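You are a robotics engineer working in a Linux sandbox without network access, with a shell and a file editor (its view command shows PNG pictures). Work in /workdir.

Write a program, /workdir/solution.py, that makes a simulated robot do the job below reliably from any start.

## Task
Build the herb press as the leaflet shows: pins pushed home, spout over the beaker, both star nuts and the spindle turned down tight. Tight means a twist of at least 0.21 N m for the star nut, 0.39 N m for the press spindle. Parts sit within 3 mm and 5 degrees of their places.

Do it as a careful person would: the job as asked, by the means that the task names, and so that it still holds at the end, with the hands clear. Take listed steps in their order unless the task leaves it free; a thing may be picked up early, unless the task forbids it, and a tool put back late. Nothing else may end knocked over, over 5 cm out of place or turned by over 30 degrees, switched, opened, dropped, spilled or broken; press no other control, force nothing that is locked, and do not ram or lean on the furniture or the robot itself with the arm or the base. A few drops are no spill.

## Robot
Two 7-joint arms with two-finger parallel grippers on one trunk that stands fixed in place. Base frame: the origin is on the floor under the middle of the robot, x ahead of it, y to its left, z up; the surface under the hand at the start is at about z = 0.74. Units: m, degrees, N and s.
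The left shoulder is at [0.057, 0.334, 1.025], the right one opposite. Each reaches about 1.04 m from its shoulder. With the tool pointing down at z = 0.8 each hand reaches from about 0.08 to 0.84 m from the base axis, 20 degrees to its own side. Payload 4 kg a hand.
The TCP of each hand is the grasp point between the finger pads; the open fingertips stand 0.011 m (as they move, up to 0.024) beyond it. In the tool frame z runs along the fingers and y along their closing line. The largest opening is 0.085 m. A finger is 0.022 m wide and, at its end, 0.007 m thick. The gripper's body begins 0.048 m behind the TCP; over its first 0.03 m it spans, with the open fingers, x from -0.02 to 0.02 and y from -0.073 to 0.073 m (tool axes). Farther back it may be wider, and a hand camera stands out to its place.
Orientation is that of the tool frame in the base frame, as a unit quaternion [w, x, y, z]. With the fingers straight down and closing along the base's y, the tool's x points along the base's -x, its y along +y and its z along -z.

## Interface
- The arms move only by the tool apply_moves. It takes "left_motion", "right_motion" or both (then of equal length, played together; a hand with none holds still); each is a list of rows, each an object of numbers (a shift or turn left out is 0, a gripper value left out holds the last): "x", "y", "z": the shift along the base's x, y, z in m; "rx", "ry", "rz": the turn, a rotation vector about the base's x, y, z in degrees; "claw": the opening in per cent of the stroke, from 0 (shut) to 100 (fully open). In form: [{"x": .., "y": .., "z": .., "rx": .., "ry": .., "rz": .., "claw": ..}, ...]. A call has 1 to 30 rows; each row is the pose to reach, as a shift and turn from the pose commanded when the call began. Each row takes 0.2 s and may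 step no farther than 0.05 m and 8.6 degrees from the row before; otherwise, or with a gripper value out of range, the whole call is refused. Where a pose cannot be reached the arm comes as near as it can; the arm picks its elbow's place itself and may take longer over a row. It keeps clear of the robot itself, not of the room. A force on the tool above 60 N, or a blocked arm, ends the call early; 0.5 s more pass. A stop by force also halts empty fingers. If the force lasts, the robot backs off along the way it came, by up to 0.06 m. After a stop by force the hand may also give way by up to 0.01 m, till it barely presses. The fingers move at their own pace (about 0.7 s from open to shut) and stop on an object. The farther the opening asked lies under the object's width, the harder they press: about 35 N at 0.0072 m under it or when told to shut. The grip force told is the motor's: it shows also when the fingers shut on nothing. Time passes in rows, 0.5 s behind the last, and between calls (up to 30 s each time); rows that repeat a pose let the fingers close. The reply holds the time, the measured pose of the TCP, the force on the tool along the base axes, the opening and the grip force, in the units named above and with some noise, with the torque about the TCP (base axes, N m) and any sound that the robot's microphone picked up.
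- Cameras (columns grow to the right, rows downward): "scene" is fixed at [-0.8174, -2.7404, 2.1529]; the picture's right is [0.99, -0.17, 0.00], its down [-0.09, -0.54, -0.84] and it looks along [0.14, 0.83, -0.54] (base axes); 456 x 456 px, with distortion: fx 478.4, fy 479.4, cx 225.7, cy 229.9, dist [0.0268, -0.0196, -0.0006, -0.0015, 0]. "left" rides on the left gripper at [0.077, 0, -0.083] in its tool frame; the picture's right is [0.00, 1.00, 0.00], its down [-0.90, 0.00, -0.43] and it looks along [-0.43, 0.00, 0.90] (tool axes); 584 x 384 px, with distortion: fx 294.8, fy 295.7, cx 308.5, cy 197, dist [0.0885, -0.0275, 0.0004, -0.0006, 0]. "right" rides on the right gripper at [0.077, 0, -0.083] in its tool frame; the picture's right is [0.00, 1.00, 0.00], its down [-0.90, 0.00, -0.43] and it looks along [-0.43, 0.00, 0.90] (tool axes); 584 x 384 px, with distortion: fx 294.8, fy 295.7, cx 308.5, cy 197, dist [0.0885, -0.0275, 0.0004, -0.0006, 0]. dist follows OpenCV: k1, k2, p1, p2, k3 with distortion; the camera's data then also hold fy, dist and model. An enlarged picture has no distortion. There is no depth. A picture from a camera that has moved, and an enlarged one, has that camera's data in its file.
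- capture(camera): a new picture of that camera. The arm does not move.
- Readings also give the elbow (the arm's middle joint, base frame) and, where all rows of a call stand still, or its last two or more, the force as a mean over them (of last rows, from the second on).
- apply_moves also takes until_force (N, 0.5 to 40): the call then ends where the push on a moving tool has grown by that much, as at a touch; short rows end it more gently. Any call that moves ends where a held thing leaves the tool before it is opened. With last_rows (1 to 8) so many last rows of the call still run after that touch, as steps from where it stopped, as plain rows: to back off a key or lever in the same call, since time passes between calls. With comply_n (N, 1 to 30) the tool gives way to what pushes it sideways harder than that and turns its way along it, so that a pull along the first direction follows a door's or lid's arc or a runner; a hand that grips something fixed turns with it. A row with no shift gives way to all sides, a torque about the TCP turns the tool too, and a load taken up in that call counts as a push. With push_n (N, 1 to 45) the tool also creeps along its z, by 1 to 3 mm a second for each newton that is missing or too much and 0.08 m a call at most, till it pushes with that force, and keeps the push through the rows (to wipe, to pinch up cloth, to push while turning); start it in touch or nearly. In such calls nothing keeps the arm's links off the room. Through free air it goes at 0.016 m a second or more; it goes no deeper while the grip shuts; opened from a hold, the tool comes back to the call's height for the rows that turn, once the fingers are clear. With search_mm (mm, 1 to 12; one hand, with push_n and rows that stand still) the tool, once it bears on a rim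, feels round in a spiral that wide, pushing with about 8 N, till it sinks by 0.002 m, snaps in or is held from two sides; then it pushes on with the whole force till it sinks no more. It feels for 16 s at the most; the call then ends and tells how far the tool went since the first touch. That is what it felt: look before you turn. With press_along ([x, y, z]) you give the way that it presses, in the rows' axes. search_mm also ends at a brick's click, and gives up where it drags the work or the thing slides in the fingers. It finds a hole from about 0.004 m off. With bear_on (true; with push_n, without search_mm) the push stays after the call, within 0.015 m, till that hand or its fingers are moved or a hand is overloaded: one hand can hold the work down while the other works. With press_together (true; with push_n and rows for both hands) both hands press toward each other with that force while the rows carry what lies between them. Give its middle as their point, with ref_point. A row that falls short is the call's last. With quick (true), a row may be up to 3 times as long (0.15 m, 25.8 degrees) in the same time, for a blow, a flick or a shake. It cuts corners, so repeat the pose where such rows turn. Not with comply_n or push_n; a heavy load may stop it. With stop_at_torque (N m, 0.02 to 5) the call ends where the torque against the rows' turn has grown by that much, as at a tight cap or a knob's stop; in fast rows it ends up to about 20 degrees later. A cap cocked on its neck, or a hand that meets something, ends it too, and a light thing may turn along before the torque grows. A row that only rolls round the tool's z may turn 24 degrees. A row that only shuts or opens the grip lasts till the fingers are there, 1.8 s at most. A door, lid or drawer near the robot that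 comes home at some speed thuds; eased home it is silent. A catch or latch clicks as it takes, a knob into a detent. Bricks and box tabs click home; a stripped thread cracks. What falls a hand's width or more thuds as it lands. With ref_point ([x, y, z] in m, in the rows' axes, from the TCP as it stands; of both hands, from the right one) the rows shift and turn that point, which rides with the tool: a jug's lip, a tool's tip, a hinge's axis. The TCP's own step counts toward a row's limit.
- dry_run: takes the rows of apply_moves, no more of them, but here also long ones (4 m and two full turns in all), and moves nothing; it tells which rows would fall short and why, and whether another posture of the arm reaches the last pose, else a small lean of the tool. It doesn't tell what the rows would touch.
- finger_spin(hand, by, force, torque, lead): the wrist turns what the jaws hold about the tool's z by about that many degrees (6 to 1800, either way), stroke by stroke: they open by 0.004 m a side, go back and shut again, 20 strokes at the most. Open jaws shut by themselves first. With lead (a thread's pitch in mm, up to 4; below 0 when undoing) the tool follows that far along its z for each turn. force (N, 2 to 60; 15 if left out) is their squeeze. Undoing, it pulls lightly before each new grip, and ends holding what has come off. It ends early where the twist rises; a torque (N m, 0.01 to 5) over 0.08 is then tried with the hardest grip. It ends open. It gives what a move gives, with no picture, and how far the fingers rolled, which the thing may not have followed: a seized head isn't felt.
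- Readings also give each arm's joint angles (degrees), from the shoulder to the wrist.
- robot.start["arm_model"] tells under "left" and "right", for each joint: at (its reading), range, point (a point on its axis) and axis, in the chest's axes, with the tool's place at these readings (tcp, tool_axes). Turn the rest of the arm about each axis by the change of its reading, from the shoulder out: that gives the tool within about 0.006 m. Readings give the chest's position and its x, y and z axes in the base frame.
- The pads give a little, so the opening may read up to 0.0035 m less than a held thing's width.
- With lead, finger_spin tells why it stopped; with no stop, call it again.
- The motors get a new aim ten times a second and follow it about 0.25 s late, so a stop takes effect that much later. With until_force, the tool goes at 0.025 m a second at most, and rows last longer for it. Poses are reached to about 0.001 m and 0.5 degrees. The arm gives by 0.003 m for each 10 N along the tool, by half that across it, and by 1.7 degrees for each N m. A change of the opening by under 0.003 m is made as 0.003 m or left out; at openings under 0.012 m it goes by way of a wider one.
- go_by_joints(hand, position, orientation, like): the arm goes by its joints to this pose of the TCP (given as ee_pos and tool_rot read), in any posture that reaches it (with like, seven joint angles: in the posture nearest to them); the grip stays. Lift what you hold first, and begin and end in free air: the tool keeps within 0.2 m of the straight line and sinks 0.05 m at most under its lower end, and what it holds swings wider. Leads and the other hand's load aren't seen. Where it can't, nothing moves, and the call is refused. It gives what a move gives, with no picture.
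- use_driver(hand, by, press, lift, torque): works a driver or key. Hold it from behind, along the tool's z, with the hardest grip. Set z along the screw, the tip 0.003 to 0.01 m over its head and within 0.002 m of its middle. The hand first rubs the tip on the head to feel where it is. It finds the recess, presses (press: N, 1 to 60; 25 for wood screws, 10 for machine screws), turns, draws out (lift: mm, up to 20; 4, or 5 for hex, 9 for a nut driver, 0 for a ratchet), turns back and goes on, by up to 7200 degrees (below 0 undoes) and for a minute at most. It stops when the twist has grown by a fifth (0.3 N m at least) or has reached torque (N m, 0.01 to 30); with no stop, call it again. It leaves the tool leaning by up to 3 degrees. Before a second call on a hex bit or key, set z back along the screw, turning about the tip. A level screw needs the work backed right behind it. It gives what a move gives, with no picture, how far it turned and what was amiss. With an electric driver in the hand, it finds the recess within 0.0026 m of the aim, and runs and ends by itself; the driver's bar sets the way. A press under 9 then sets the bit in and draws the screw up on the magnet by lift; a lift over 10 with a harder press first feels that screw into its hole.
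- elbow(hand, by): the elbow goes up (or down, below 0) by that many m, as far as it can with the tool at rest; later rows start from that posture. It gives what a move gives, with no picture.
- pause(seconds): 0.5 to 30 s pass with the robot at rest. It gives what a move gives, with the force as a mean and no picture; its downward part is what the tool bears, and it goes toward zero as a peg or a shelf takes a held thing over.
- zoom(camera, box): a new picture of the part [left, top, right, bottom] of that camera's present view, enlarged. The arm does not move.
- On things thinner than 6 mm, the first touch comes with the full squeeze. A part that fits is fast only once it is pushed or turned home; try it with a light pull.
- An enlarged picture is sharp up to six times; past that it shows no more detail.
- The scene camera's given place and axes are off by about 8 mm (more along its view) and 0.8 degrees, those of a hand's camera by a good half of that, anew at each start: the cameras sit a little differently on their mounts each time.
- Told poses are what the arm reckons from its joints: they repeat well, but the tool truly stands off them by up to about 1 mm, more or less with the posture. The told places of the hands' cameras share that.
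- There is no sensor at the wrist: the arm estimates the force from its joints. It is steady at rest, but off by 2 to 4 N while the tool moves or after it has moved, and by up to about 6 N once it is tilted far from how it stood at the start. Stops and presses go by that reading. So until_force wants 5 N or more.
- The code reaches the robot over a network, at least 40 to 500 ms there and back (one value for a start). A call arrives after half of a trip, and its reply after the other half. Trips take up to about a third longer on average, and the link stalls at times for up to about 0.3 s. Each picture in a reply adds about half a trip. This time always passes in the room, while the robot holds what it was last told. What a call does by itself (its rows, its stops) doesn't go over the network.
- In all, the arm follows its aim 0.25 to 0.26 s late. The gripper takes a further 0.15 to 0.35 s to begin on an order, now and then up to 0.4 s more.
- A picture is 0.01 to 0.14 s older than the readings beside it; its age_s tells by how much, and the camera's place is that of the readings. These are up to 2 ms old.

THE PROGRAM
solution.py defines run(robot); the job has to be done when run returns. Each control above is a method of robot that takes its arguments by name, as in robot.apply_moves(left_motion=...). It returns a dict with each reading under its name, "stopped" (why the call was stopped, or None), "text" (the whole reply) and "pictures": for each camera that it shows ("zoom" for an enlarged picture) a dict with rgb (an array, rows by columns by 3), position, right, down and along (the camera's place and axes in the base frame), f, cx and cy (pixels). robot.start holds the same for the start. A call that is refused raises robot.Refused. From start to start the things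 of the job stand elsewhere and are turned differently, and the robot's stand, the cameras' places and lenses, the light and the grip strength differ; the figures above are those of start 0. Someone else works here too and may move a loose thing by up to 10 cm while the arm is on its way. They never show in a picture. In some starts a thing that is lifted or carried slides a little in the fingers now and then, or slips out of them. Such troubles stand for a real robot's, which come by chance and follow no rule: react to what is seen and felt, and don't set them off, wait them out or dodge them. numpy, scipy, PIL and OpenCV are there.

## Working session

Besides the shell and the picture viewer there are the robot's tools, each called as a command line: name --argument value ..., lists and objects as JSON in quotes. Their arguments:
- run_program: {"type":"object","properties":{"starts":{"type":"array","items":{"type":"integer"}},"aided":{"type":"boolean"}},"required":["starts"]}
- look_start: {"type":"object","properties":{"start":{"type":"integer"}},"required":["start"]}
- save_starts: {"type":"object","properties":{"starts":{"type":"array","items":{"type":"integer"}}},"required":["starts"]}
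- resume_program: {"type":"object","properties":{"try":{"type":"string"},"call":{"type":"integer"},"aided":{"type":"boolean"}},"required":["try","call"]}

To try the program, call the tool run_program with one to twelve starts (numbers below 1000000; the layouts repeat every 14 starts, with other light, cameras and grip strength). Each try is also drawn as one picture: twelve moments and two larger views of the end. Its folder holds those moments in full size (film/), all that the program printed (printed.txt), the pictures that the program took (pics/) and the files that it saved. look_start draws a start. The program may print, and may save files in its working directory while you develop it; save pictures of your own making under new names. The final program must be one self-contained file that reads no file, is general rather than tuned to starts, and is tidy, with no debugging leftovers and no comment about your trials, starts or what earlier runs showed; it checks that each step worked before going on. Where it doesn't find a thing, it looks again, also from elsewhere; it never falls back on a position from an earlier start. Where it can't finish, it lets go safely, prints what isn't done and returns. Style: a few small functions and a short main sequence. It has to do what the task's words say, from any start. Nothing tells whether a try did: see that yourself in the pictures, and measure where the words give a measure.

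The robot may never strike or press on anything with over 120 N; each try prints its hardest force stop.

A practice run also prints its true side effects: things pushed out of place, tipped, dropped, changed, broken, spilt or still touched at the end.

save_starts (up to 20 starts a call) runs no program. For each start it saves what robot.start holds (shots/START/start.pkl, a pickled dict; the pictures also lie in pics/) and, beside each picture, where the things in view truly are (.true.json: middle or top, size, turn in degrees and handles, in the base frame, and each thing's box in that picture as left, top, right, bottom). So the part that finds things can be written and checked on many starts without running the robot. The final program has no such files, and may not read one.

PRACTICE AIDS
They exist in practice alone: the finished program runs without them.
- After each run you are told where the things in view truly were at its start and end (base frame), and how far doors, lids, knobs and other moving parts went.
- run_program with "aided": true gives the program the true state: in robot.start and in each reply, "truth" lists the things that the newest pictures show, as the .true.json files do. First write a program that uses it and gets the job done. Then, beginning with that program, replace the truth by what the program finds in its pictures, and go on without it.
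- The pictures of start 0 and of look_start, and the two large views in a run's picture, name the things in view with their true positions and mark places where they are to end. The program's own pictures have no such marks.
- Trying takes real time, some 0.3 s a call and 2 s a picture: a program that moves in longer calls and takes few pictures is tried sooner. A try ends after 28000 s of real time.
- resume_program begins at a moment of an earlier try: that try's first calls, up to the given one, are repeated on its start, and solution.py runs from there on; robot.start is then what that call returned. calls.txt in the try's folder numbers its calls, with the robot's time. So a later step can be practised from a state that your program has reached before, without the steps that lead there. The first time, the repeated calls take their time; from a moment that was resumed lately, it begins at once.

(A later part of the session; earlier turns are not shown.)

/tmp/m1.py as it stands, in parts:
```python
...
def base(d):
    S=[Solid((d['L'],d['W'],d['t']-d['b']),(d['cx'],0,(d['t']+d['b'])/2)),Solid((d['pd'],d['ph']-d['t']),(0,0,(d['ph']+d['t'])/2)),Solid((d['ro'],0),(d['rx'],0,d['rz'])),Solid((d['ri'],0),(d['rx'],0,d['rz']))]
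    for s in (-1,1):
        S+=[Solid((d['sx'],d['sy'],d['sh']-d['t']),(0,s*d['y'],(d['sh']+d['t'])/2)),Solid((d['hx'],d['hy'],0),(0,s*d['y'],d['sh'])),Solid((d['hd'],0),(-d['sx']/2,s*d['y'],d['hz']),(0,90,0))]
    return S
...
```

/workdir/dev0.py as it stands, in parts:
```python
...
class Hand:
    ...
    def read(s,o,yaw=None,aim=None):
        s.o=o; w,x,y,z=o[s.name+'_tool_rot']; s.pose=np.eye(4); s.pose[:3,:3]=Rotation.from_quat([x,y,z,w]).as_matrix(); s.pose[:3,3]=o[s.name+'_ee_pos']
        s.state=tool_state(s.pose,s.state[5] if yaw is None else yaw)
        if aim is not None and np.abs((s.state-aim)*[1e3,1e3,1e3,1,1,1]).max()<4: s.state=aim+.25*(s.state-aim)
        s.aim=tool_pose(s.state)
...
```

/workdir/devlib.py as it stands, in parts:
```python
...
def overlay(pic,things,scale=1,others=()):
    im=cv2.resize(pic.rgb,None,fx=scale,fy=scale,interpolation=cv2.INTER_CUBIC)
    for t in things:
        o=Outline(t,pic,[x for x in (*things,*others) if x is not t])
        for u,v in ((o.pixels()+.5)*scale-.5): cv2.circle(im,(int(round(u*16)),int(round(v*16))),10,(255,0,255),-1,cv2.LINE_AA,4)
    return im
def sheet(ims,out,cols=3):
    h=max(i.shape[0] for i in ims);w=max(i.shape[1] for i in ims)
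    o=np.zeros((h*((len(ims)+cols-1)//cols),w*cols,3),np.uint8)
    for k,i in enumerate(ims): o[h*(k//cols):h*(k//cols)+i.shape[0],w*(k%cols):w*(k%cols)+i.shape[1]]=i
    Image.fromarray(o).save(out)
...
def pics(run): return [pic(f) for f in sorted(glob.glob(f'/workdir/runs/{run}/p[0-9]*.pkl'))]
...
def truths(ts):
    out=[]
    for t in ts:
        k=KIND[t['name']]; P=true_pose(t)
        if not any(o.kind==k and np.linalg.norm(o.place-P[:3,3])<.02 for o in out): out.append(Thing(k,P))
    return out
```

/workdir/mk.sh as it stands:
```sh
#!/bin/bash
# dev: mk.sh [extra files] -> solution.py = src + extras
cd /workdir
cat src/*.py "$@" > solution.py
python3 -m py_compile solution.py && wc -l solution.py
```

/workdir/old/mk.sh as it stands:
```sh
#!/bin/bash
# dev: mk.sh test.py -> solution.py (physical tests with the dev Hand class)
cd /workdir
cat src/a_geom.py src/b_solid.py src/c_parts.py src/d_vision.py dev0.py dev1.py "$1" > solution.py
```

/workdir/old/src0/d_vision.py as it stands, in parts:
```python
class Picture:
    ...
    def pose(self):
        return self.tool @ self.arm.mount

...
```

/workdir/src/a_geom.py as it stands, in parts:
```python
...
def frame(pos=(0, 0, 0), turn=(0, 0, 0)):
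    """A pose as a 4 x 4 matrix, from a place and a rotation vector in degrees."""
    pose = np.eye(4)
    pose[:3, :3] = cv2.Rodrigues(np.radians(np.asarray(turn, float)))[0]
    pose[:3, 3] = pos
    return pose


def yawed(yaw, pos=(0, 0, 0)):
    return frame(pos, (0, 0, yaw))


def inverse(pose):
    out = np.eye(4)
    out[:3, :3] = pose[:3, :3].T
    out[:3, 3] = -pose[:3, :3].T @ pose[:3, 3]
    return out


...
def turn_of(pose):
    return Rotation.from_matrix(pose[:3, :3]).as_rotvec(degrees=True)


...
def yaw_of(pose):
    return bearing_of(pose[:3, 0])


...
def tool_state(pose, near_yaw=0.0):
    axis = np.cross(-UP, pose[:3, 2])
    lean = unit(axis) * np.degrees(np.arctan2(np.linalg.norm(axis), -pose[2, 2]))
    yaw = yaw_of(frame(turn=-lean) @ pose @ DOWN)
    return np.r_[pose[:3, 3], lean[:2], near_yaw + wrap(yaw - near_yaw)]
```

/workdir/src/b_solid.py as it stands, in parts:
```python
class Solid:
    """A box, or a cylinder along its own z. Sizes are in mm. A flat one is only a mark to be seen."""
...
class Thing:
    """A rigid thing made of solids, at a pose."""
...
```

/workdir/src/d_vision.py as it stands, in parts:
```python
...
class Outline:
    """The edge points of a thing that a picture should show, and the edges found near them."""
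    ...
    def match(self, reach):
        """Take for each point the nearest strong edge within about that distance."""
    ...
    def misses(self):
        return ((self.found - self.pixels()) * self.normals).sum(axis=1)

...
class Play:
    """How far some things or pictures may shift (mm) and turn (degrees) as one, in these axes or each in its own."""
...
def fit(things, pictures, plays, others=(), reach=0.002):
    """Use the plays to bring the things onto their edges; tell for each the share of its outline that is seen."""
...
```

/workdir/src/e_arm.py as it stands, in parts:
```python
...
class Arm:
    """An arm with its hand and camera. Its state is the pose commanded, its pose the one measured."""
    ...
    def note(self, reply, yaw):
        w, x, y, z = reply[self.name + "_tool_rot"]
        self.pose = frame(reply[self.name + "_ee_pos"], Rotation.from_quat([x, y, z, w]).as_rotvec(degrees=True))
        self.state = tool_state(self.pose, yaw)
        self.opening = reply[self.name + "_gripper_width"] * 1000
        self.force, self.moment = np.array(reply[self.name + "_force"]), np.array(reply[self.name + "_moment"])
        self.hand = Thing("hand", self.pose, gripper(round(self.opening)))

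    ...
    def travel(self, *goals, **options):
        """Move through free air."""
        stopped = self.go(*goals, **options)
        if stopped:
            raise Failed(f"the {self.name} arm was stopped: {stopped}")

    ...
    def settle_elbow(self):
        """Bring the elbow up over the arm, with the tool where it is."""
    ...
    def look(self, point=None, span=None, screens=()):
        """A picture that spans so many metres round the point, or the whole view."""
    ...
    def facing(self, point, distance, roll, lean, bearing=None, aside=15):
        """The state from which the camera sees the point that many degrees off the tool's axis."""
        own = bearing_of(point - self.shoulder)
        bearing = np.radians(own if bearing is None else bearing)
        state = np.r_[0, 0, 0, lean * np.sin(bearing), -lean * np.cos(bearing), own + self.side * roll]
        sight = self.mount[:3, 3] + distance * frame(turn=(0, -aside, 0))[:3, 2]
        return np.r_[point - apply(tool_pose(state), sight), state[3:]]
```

View /workdir/v/a.png

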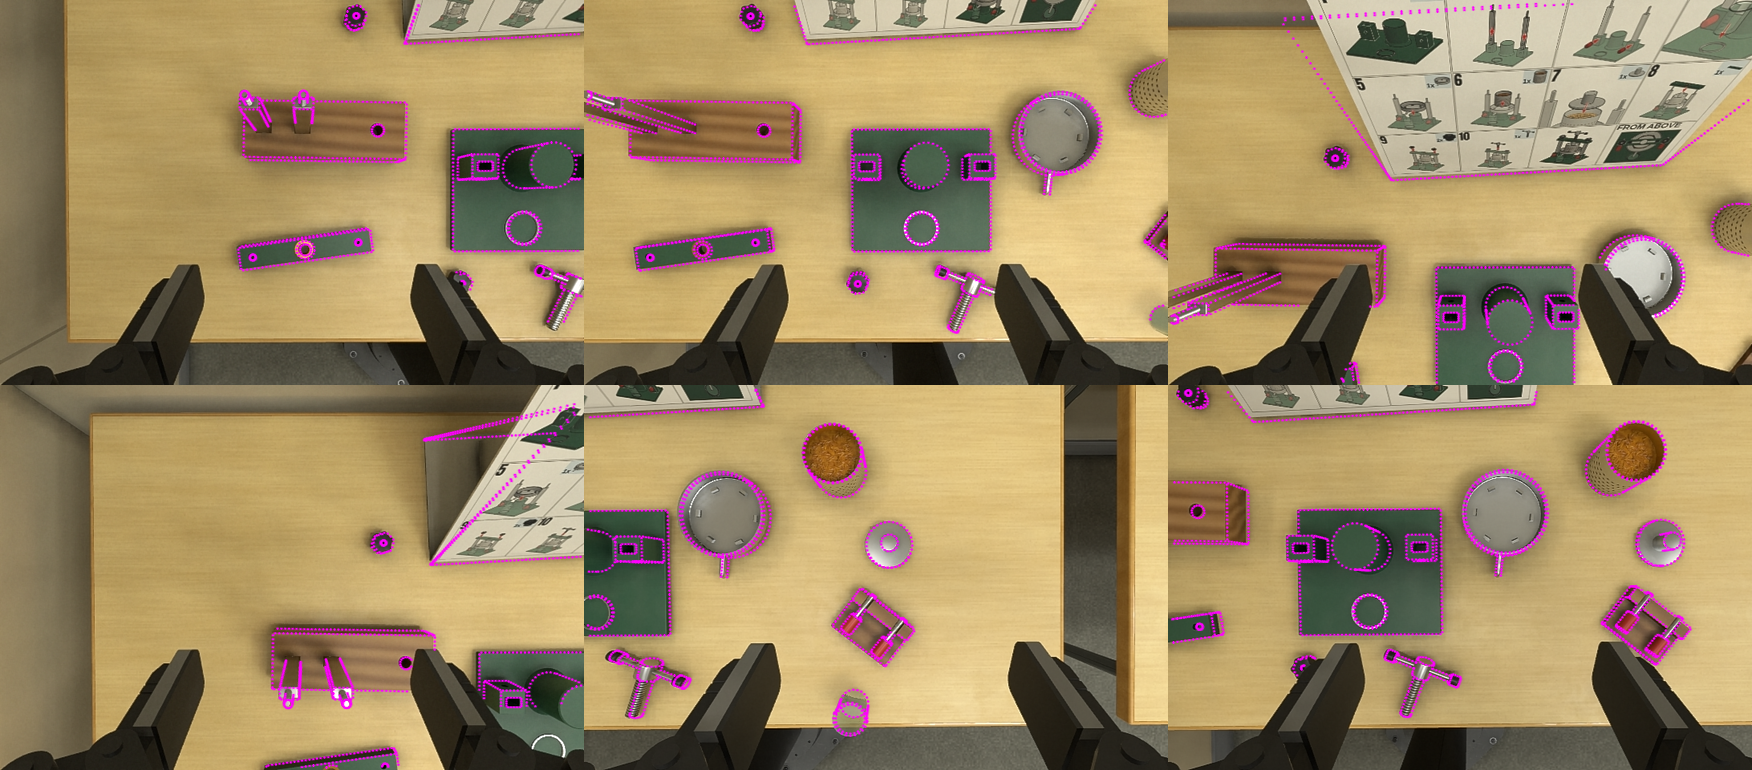

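```bash
cd /workdir; cat > /tmp/d2.py <<'E'
exec(open('/workdir/devlib.py').read())
for run,c in (('021_start18',(.548,.05,.74)),('021_start25',(.598,-.05,.74))):
  for mode in (0,1):
    P=pics(run); base=Thing('base',yawed(0,c)); P=P[4:9]+P[13:18]
    if mode:
        for p in P: d=p.d; p.pose=frame(d['position'],turn_of(np.c_[d['right'],d['down'],d['along']]))
    told=[p.pose for p in P]; O=[]
    for p in P:
        b=Thing('base',base.pose); fit([b],[p],[Play([b],(10,10,10,1,1,2))],reach=.01); s=fit([b],[p],[Play([b],(10,10,10,1,1,2))],reach=.002)
        o=Outline(b,p); o.match(0); o.thing=base; O.append(o)
    from scipy.optimize import least_squares
    B0=base.pose
    def res(x):
        base.pose=B0@frame((x[0]/1e3,x[1]/1e3,0),(0,0,x[2])); out=[]
        for i,o in enumerate(O):
            k=3 if i<5 else 9; o.picture.pose=told[i]@frame(x[k:k+3]/1e3,x[k+3:k+6]); out.append(o.misses()*np.sqrt(o.weight))
        return np.concatenate(out)
    sol=least_squares(res,np.zeros(15),loss='soft_l1',f_scale=.5); r=res(sol.x); print(run,mode,np.median(abs(r)).round(3),sol.x.round(2))
    for p in P:
        b=Thing('base',base.pose); s=fit([b],[p],[Play([b],(3,3,0,0,0,1))],reach=.003); print(((b.place-base.place)*1000)[:2].round(2),round(s[0],2),end=' ')
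    print()
    if mode==0 and run[-1]=='8': sheet([overlay(p,[base]) for p in (P[0],P[3],P[4],P[5],P[8],P[9])],'/workdir/v/a.png')
E
python3 /tmp/d2.py; grep -n "apply_moves\|zoom" runs/021_start18/calls.txt | cut -c1-150 | sed -n 8,20p
```

```text
021_start18 0 0.697 [ 0.19 -0.33 -0.47  2.14 -4.69 -5.02 -0.02 -0.39  0.54 -2.2  -1.49  5.74 -0.51  0.14  0.67]
[0.63 0.79] 0.75 [0.65 0.91] 0.91 [ 1.36 -0.05] 0.96 [ 0.9 -0.9] 0.91 [0.06 0.05] 0.89 [-1.82 -0.03] 0.83 [-0.36 -0.14] 0.9 [-0.57 -0.2 ] 0.97 [-0.6  -1.62] 0.87 [-0.07 -0.04] 0.86 
021_start18 1 0.454 [-0.44 -0.43 -0.31 -0.17 -4.75 -6.05 -0.05 -0.16  0.41 -2.17  0.36  5.86 -0.26  0.2   0.49]
[ 0.88 -0.14] 0.79 [0.44 0.38] 0.91 [ 0.23 -0.23] 0.96 [ 0.68 -1.29] 0.91 [ 0.09 -0.07] 0.9 [-0.78 -0.05] 0.84 [0.12 0.04] 0.9 [-0.26  0.34] 0.97 [-0.63 -0.09] 0.87 [0.01 0.38] 0.86 
021_start25 0 0.502 [-0.72  0.37  0.07  1.98  0.86 -1.17 -0.08 -0.52  0.06 -0.74  0.61  2.48 -0.2   0.27  0.18]
[-2.19  0.19] 0.81 [-0.21  0.15] 0.92 [-0.26  0.21] 0.96 [-0.36  0.61] 0.9 [ 0.03 -0.01] 0.9 [ 2.22 -0.41] 0.76 [-0.28  0.23] 0.9 [ 0.61 -0.91] 0.98 [ 0.7  -0.13] 0.9 [-0.05 -0.31] 0.89 
021_start25 1 0.55 [-0.59  0.29  0.18 -0.89  2.07 -1.65  0.03 -0.25  0.05  0.77  1.14  2.03 -0.17  0.17  0.1 ]
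[-0.94 -0.39] 0.81 [-0.29  0.01] 0.92 [-0.04 -0.51] 0.98 [-0.6   0.05] 0.9 [ 0.05 -0.45] 0.89 [2.22 0.4 ] 0.86 [-0.04  0.83] 0.9 [ 0.74 -0.4 ] 0.98 [0.53 0.86] 0.9 [-0.01 -0.04] 0.89 
10:10 19.5 s zoom
11:11 21.4 s apply_moves
12:12 21.6 s zoom
13:13 24.3 s apply_moves
14:14 24.4 s zoom
15:15 29.2 s apply_moves
16:16 29.3 s zoom
17:17 33.3 s apply_moves
18:18 33.4 s zoom
19:19 35.5 s apply_moves
20:20 35.6 s zoom
21:21 39.2 s apply_moves
22:22 39.4 s zoom
```

```bash
cd /workdir; cat > t/21.py <<'E'
def run(robot):
    a=Arm(robot,'left',1); r=Arm(robot,'right',-1); B=np.array([.548,.05,.74])
    for x in (a,r): x.travel(np.r_[x.state[:2],1.1,x.state[3:]],np.array([.45,.42*x.side,1.1,0,0,180*x.side]),opening=85); x.settle_elbow()
    a.mount=frame(np.array([82.2,1.3,-87.9])/1e3,(-19.92,-20.09,88.69))
    a.travel(np.array([.68,.42,1.1,0,-25,180]))
    for roll,lean in [(70,25),(180,35),(280,25),(70,25)]:
        q=a.facing(B+[-.03,0,.02],.36,roll,lean); a.travel(q)
        for k in range(3):
            p=a.look(B+[-.03,0,.02],.28); b=Thing('base',frame(B)); s=fit([b],[p],[Play([b],(10,10,0,0,0,2))],reach=.008)
            print(roll,k,((tool_state(a.pose,q[5])-q)*[1e3,1e3,1e3,1,1,1]).round(2),((b.place-B)*1e3).round(2)[:2],round(yaw_of(b.pose),2))
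            a.note(robot.pause(seconds=.5),q[5])
E
./mk.sh t/21.py
```

```text
498 solution.py
```

run_program --starts '[18]'

```text
start 18: the program ran to its end; ended at 53 s after 36 calls; force stops 0; side effects: none; picture: runs/022_start18/film.png
truly, at the start (base frame, m): steel upright middle [0.603, 0.436, 0.838], turned -91.0 degrees; locking pin middle [0.455, -0.338, 0.757], turned -129.0 degrees; steel upright middle [0.603, 0.381, 0.838], turned -91.0 degrees; locking pin middle [0.42, -0.382, 0.757], turned -129.0 degrees; small beaker middle [0.315, -0.327, 0.765], turned -43.0 degrees; juice pan middle [0.581, -0.146, 0.756], turned -96.0 degrees; perforated basket middle [0.666, -0.31, 0.775], turned 104.0 degrees; pressure plate middle [0.556, -0.382, 0.756], turned 111.0 degrees; press crossbar middle [0.427, 0.379, 0.748], turned -82.0 degrees; star nut middle [0.377, 0.146, 0.75], turned -114.0 degrees; star nut middle [0.774, 0.303, 0.75], turned -104.0 degrees; press spindle middle [0.344, -0.015, 0.751], turned 68.0 degrees; herb press base middle [0.516, 0.05, 0.774], turned -90.0 degrees; pin cradle middle [0.433, -0.357, 0.749], turned -128.0 degrees; drilled rest middle [0.602, 0.351, 0.76], turned -91.0 degrees; leaflet middle [0.85, 0.02, 0.873], turned -87.0 degrees
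truly, at the end (base frame, m): steel upright middle [0.603, 0.436, 0.838], turned -91.0 degrees; locking pin middle [0.455, -0.338, 0.757], turned -129.0 degrees; steel upright middle [0.603, 0.381, 0.838], turned -91.0 degrees; locking pin middle [0.42, -0.382, 0.757], turned -129.0 degrees; small beaker middle [0.315, -0.327, 0.765], turned -43.0 degrees; juice pan middle [0.581, -0.146, 0.756], turned -96.0 degrees; perforated basket middle [0.666, -0.31, 0.775], turned 104.0 degrees; pressure plate middle [0.556, -0.382, 0.756], turned 111.0 degrees; press crossbar middle [0.427, 0.379, 0.748], turned -82.0 degrees; star nut middle [0.377, 0.146, 0.75], turned -114.0 degrees; star nut middle [0.774, 0.303, 0.75], turned -104.0 degrees; press spindle middle [0.344, -0.015, 0.751], turned 68.0 degrees; herb press base middle [0.516, 0.05, 0.774], turned -90.0 degrees; pin cradle middle [0.433, -0.357, 0.749], turned -128.0 degrees; drilled rest middle [0.602, 0.351, 0.76], turned -91.0 degrees
70 0 [-0.24  0.2   0.58 -0.04 -0.03  0.09] [2.69 2.81] -0.22
70 1 [-0.44 -0.2   0.28 -0.17  0.14  0.31] [2.19 2.34] -0.03
70 2 [-0.44 -0.2   0.38 -0.17  0.14  0.31] [2.26 2.31] -0.05
180 0 [ 1.01  0.54 -0.54 -0.14  0.35 -0.19] [-1.66  0.24] -0.2
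180 1 [ 0.81  0.34 -0.64 -0.03  0.32 -0.19] [-1.36  0.67] -0.06
180 2 [ 0.81  0.34 -0.64 -0.03  0.32 -0.19] [-1.38  0.68] -0.06
280 0 [-0.47 -0.21  0.76 -0.02 -0.13 -0.11] [ 2.38 -2.41] -0.34
280 1 [-0.67 -0.11  0.66 -0.05 -0.11 -0.27] [ 1.97 -2.62] -0.39
280 2 [-0.67 -0.11  0.66 -0.05 -0.11 -0.27] [ 2.   -2.62] -0.39
70 0 [ 0.76  0.1  -0.32 -0.15 -0.14 -0.17] [2.35 2.26] -0.3
70 1 [ 0.76  0.1  -0.22 -0.11 -0.17  0.09] [2.28 2.59] -0.12
70 2 [ 0.76  0.1  -0.22 -0.11 -0.17  0.09] [2.34 2.6 ] -0.12
```

```bash
cd /workdir; cat > /tmp/d2.py <<'E'
exec(open('/workdir/devlib.py').read())
ims=[]
for run,idx in (('021_start18',(2,3,12)),('021_start25',(2,3,12))):
    P=pics(run); T=truths([t for p in P for t in p.truth]); L=[t for t in T if t.kind=='leaflet'][0]
    print([t for p in P for t in p.truth if t['name']=='leaflet'][0])
    f=Thing('x',L.pose@frame((-.0965,0,0)),[Solid((1,420,280),(0,0,140))]); f.pose=f.pose@frame(turn=(0,13,0))
    for r in (.015,.004): s=fit([f],P[:4]+P[9:13],[Play([f],(5,5,0,0,5,2))],reach=r)
    print(s,(inverse(L.pose)@f.pose)[:3,3],turn_of(inverse(L.pose)@f.pose))
    ims+=[overlay(P[i],[f]) for i in idx]
sheet(ims,'/workdir/v/a.png')
E
python3 /tmp/d2.py
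```

```text
{'name': 'leaflet', 'centre': [0.85, 0.02, 0.873], 'size': [0.42, 0.193, 0.265], 'yaw': -87.0, 'tilt': 0, 'foot_top_z': [0.74, 1.005]}
[np.float32(0.5088137)] [-0.0878  0.0047 -0.002 ] [ 0.0787 10.9325  0.7064]
{'name': 'leaflet', 'centre': [0.841, -0.046, 0.873], 'size': [0.42, 0.193, 0.265], 'yaw': -95.0, 'tilt': 0, 'foot_top_z': [0.74, 1.005]}
[np.float32(0.557059)] [-0.0883  0.0012 -0.0019] [-0.0068 11.2347 -0.0965]
```

View /workdir/v/a.png

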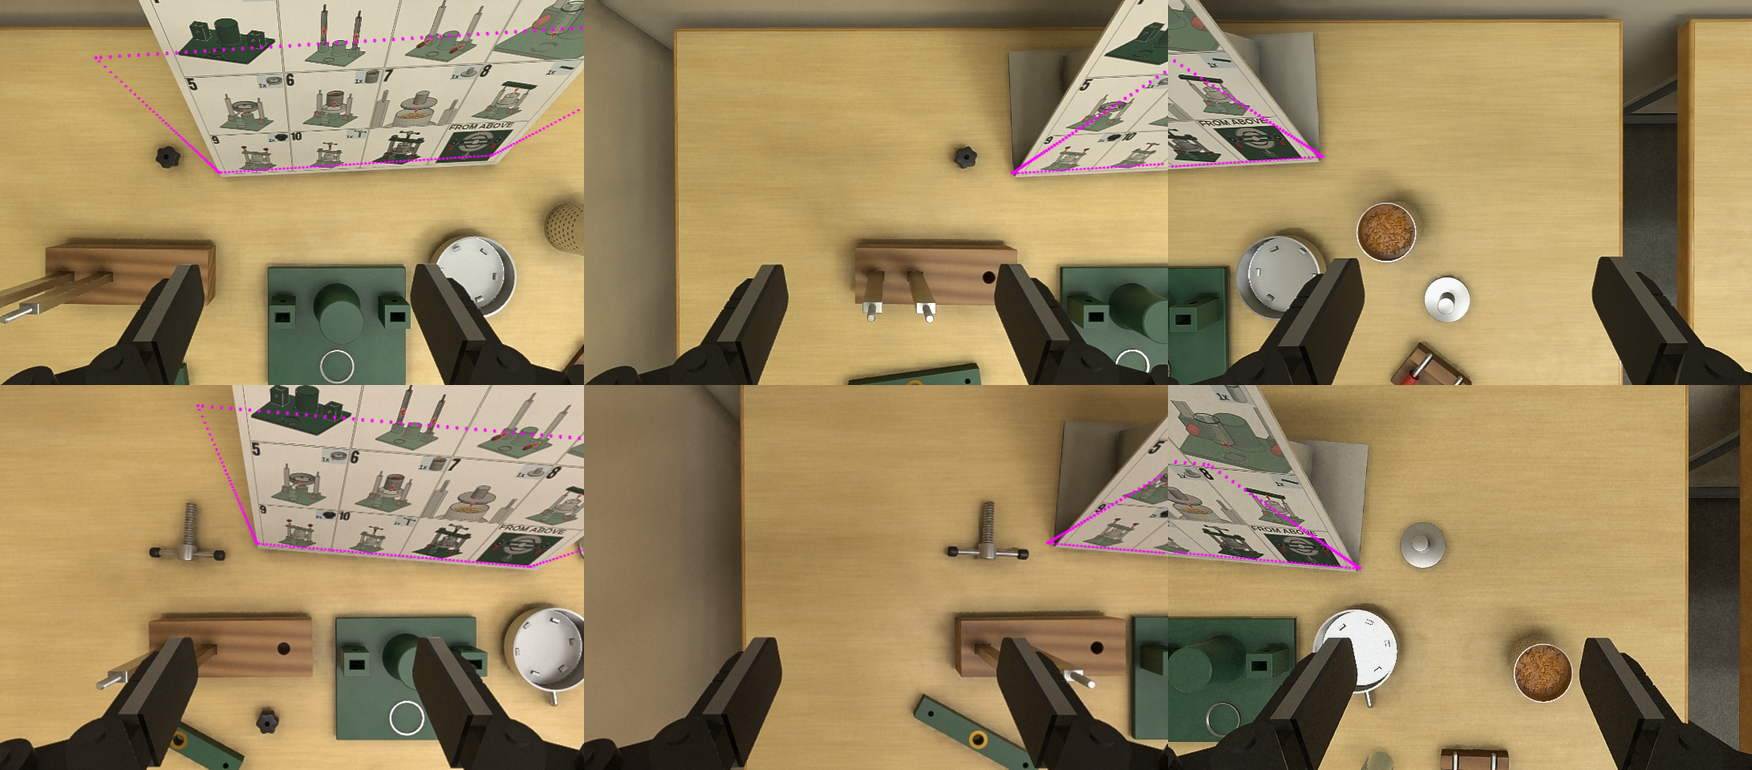

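```bash
cd /workdir; sed -i 's/(0,13,0)/(0,34,0)/; s/(1,420,280),(0,0,140)/(1,420,320),(0,0,160)/' /tmp/d2.py; python3 /tmp/d2.py
```

```text
{'name': 'leaflet', 'centre': [0.85, 0.02, 0.873], 'size': [0.42, 0.193, 0.265], 'yaw': -87.0, 'tilt': 0, 'foot_top_z': [0.74, 1.005]}
[np.float32(0.76275504)] [-0.0917 -0.0007 -0.0031] [-0.2164 26.884  -0.6396]
{'name': 'leaflet', 'centre': [0.841, -0.046, 0.873], 'size': [0.42, 0.193, 0.265], 'yaw': -95.0, 'tilt': 0, 'foot_top_z': [0.74, 1.005]}
[np.float32(0.6697482)] [-0.0906 -0.0017 -0.0037] [ 0.3315 27.3151  1.1783]
```

```bash
cd /workdir; for r in 016 017 018 019 020; do echo "--- $r"; grep -a "^turn\|^stroke" runs/${r}_start0/printed.txt | cut -c1-230 | sed 's/  */ /g' | awk -F'[][]' '{split($2,a," "); print $1, "yaw",a[6],"F",$4,"M",$6,$7,$8}' | cut -c1-150 | tail -17; done 2>&1 | tail -75
```

```text
--- 016
turn t 522.8  yaw 85.7 F 0.3, -0.1, 0.1 M 0.0, 0.03, -0.25  w 0.0288 g 34.8  
turn t 524.4  yaw 81.4 F -0.4, 0.4, 0.7 M 0.06, 0.0, -0.16  w 0.0288 g 34.7  
turn t 525.9  yaw 77.5 F -0.3, 0.4, 0.8 M 0.13, 0.04, -0.14  w 0.0288 g 34.7  
turn t 527.5  yaw 73.7 F -0.2, 0.6, 0.7 M 0.09, 0.02, -0.03  w 0.0288 g 35.1  
turn t 529.6  yaw 69.5 F 0.3, 0.5, 0.5 M 0.12, -0.04, -0.09  w 0.0288 g 35.2  
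turn t 531.2  yaw 65.6 F -0.3, 0.4, 0.7 M 0.04, -0.05, -0.08  w 0.0288 g 34.9  
turn t 532.8  yaw 61.6 F -0.7, 0.3, 1.8 M 0.05, -0.09, -0.01  w 0.0288 g 34.7  
turn t 534.3  yaw 57.6 F -0.2, 0.8, 1.6 M 0.12, 0.09, -0.02  w 0.0288 g 34.3  
turn t 536.5  yaw 53.6 F 0.9, 0.7, 1.0 M 0.11, 0.23, -0.03  w 0.0288 g 34.7  
turn t 538.0  yaw 49.3 F 0.2, 0.1, 1.4 M 0.12, 0.03, 0.01  w 0.0288 g 35.1  
turn t 539.6  yaw 45.5 F 0.1, -0.1, 1.0 M 0.16, 0.01, 0.03  w 0.0288 g 34.8  
turn t 541.1  yaw 41.5 F -0.3, 0.1, 0.8 M 0.12, 0.0, -0.03  w 0.0288 g 35.0  
turn t 543.3  yaw 37.7 F 0.9, 0.1, 0.8 M 0.07, 0.17, -0.04  w 0.0288 g 34.5  
turn t 544.8  yaw 33.8 F 0.0, 0.7, 0.1 M 0.12, 0.03, -0.1  w 0.0288 g 34.4  
turn t 546.4  yaw 29.5 F 0.0, 0.7, 0.7 M -0.04, 0.06, -0.23  w 0.0288 g 33.9  
turn t 547.9  yaw 25.8 F -0.5, 0.4, 0.1 M 0.0, -0.07, -0.15  w 0.0288 g 35.2  
--- 017
stroke t 588.0  yaw 25.5 F 0.4, 1.1, 0.5 M 0.36, 0.12, -0.13  w 0.0288 g 35.3  
stroke t 600.9  yaw 25.5 F 0.1, -0.6, 0.6 M -0.14, 0.12, -0.17  w 0.0288 g 34.6  
stroke t 613.6  yaw 41.6 F -0.4, 3.4, 1.3 M -0.17, 0.11, -0.21  w 0.0288 g 35.2  'stopped in row 14 (left hand): the torque grew by the amount asked; 
turn t 616.6  yaw 40.2 F 0.3, 1.3, 0.5 M -0.14, 0.04, -0.12  w 0.0288 g 35.2  
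turn t 618.0  yaw 39. F -0.1, 2.3, 0.0 M 0.41, 0.04, 0.44  w 0.0288 g 34.5  
turn t 619.5  yaw 37.3 F 0.3, 4.7, 0.0 M -0.56, 0.09, 0.46  w 0.0288 g 34.6  
turn t 621.0  yaw 35. F 0.4, 1.0, 0.5 M -0.11, 0.11, 0.31  w 0.0288 g 34.5  
turn t 623.1  yaw 33.4 F 0.1, 3.0, 1.0 M -0.07, 0.11, 0.65  w 0.0288 g 34.4  
turn t 624.6  yaw 31.3 F -0.7, 0.2, 1.7 M 0.52, 0.03, 0.68  w 0.0288 g 34.9  
turn t 626.2  yaw 29.4 F -0.3, 0.2, 1.2 M -0.16, 0.16, 0.48  w 0.0288 g 34.7  
turn t 627.7  yaw 27.5 F 0.0, 2.2, 1.2 M 0.32, 0.2, 0.75  w 0.0292 g 35.1  
turn t 629.8  yaw 25.7 F -0.4, 0.6, 0.8 M 0.28, 0.25, 0.65  w 0.0292 g 34.5  
turn t 631.3  yaw 23.8 F 0.6, -0.1, 0.8 M -0.24, 0.19, 0.69  w 0.0296 g 34.3  
turn t 632.9  yaw 21.5 F 0.8, 1.3, 0.1 M 0.01, 0.16, 0.55  w 0.03 g 34.6  
turn t 634.5  yaw 19.6 F -1.0, -0.4, 0.4 M 0.45, 0.01, 0.65  w 0.0304 g 34.9  
turn t 636.7  yaw 17.4 F 0.3, -0.3, 0.5 M 0.07, -0.11, 0.73  w 0.0308 g 35.2  
turn t 638.2  yaw 15.5 F -0.7, 0.3, 0.3 M -0.12, 0.03, 0.59  w 0.0312 g 35.0  
--- 018
--- 019
stroke t 791.1  yaw 53.2 F 0.0, -0.2, 0.8 M 0.05, -0.01, -0.12  w 0.0496 g 0.0  'stopped in row 3 (left hand): the torque grew by the amount asked; th
turn t 793.2  yaw 49.6 F 0.2, 1.4, 0.9 M 0.2, -0.08, -0.05  w 0.0496 g 0.3  
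turn t 795.5  yaw 45.6 F 2.6, -1.2, 2.4 M 0.34, 0.07, -0.03  w 0.05 g 0.8  
turn t 797.0  yaw 41.4 F 0.8, 0.7, 1.0 M 0.12, 0.03, -0.11  w 0.05 g 0.9  
turn t 798.5  yaw 37.3 F 0.2, -0.2, 1.7 M 0.23, -0.06, -0.06  w 0.05 g 1.1  
turn t 800.5  yaw 33.6 F 1.1, -0.1, 2.3 M 0.17, -0.03, -0.02  w 0.05 g 1.0  
turn t 802.1  yaw 29.4 F 2.8, -0.5, 0.4 M 0.12, -0.03, 0.01  w 0.05 g 0.6  
turn t 803.6  yaw 25.6 F 2.4, -0.5, 1.3 M 0.18, 0.0, 0.09  w 0.05 g 0.8  
turn t 805.1  yaw 21.6 F 1.9, -0.2, 1.9 M 0.14, -0.01, 0.03  w 0.05 g 0.7  
turn t 807.2  yaw 17.6 F 2.5, -0.5, 2.3 M 0.12, 0.25, 0.01  w 0.05 g 0.3  
turn t 808.8  yaw 13.5 F 2.3, -0.7, 1.9 M 0.05, 0.05, 0.04  w 0.05 g 0.8  
turn t 810.3  yaw 9.5 F 3.2, -0.6, 2.7 M 0.01, 0.16, 0.01  w 0.05 g 0.5  
turn t 811.9  yaw 5.5 F 2.7, -0.8, 2.7 M 0.26, 0.07, -0.08  w 0.05 g 0.7  
turn t 814.1  yaw 1.6 F 2.8, -0.7, 3.3 M 0.2, 0.1, -0.1  w 0.05 g 0.5  
turn t 815.6  yaw -2.5 F 3.1, -2.0, 3.5 M 0.26, 0.11, 0.0  w 0.05 g 0.8  
turn t 817.2  yaw -6.5 F 2.9, -1.6, 2.7 M 0.2, 0.18, -0.06  w 0.05 g 0.6  
turn t 818.7  yaw -10.5 F 3.0, -2.5, 2.5 M 0.41, 0.21, 0.06  w 0.05 g 0.6  
--- 020
stroke t 838.4  yaw -12.1 F -0.2, 0.2, 1.2 M 0.2, 0.18, -0.08  w 0.0496 g 0.3  
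stroke t 856.5  yaw -12.1 F 1.5, 0.7, 1.9 M 0.06, 0.26, 0.15  w 0.05 g 1.0  
stroke t 874.7  yaw -12.2 F 0.4, 0.0, 1.9 M 0.07, 0.08, -0.11  w 0.05 g 0.7  
stroke t 893.1  yaw -12.1 F -0.4, 0.2, 2.2 M 0.09, 0.0, 0.06  w 0.05 g 0.8  
stroke t 911.8  yaw -12.2 F 0.1, -2.2, 1.5 M 0.17, 0.04, -0.07  w 0.05 g 1.0  
stroke t 929.6  yaw -11.9 F 0.6, -0.4, 1.9 M 0.06, 0.13, -0.27  w 0.05 g 0.2  
stroke t 947.1  yaw 22.5 F 0.1, -0.6, 0.5 M 0.27, 0.22, 0.05  w 0.0468 g 0.9  'stopped in row 3 (left hand): the torque grew by the amount asked; the 
turn t 949.3  yaw 21.1 F -0.3, -0.5, 0.5 M 0.17, 0.22, 0.45  w 0.048 g 4.3  
turn t 950.8  yaw 19.6 F -0.8, -0.2, 0.4 M 0.03, 0.17, 0.7  w 0.048 g 4.0  
turn t 952.3  yaw 17.7 F -1.4, 0.1, 0.6 M 0.0, 0.13, 0.8  w 0.0484 g 5.5  
turn t 953.8  yaw 16.9 F -2.0, -0.6, 0.3 M -0.15, 0.17, 1.48  w 0.0496 g 8.7  
```

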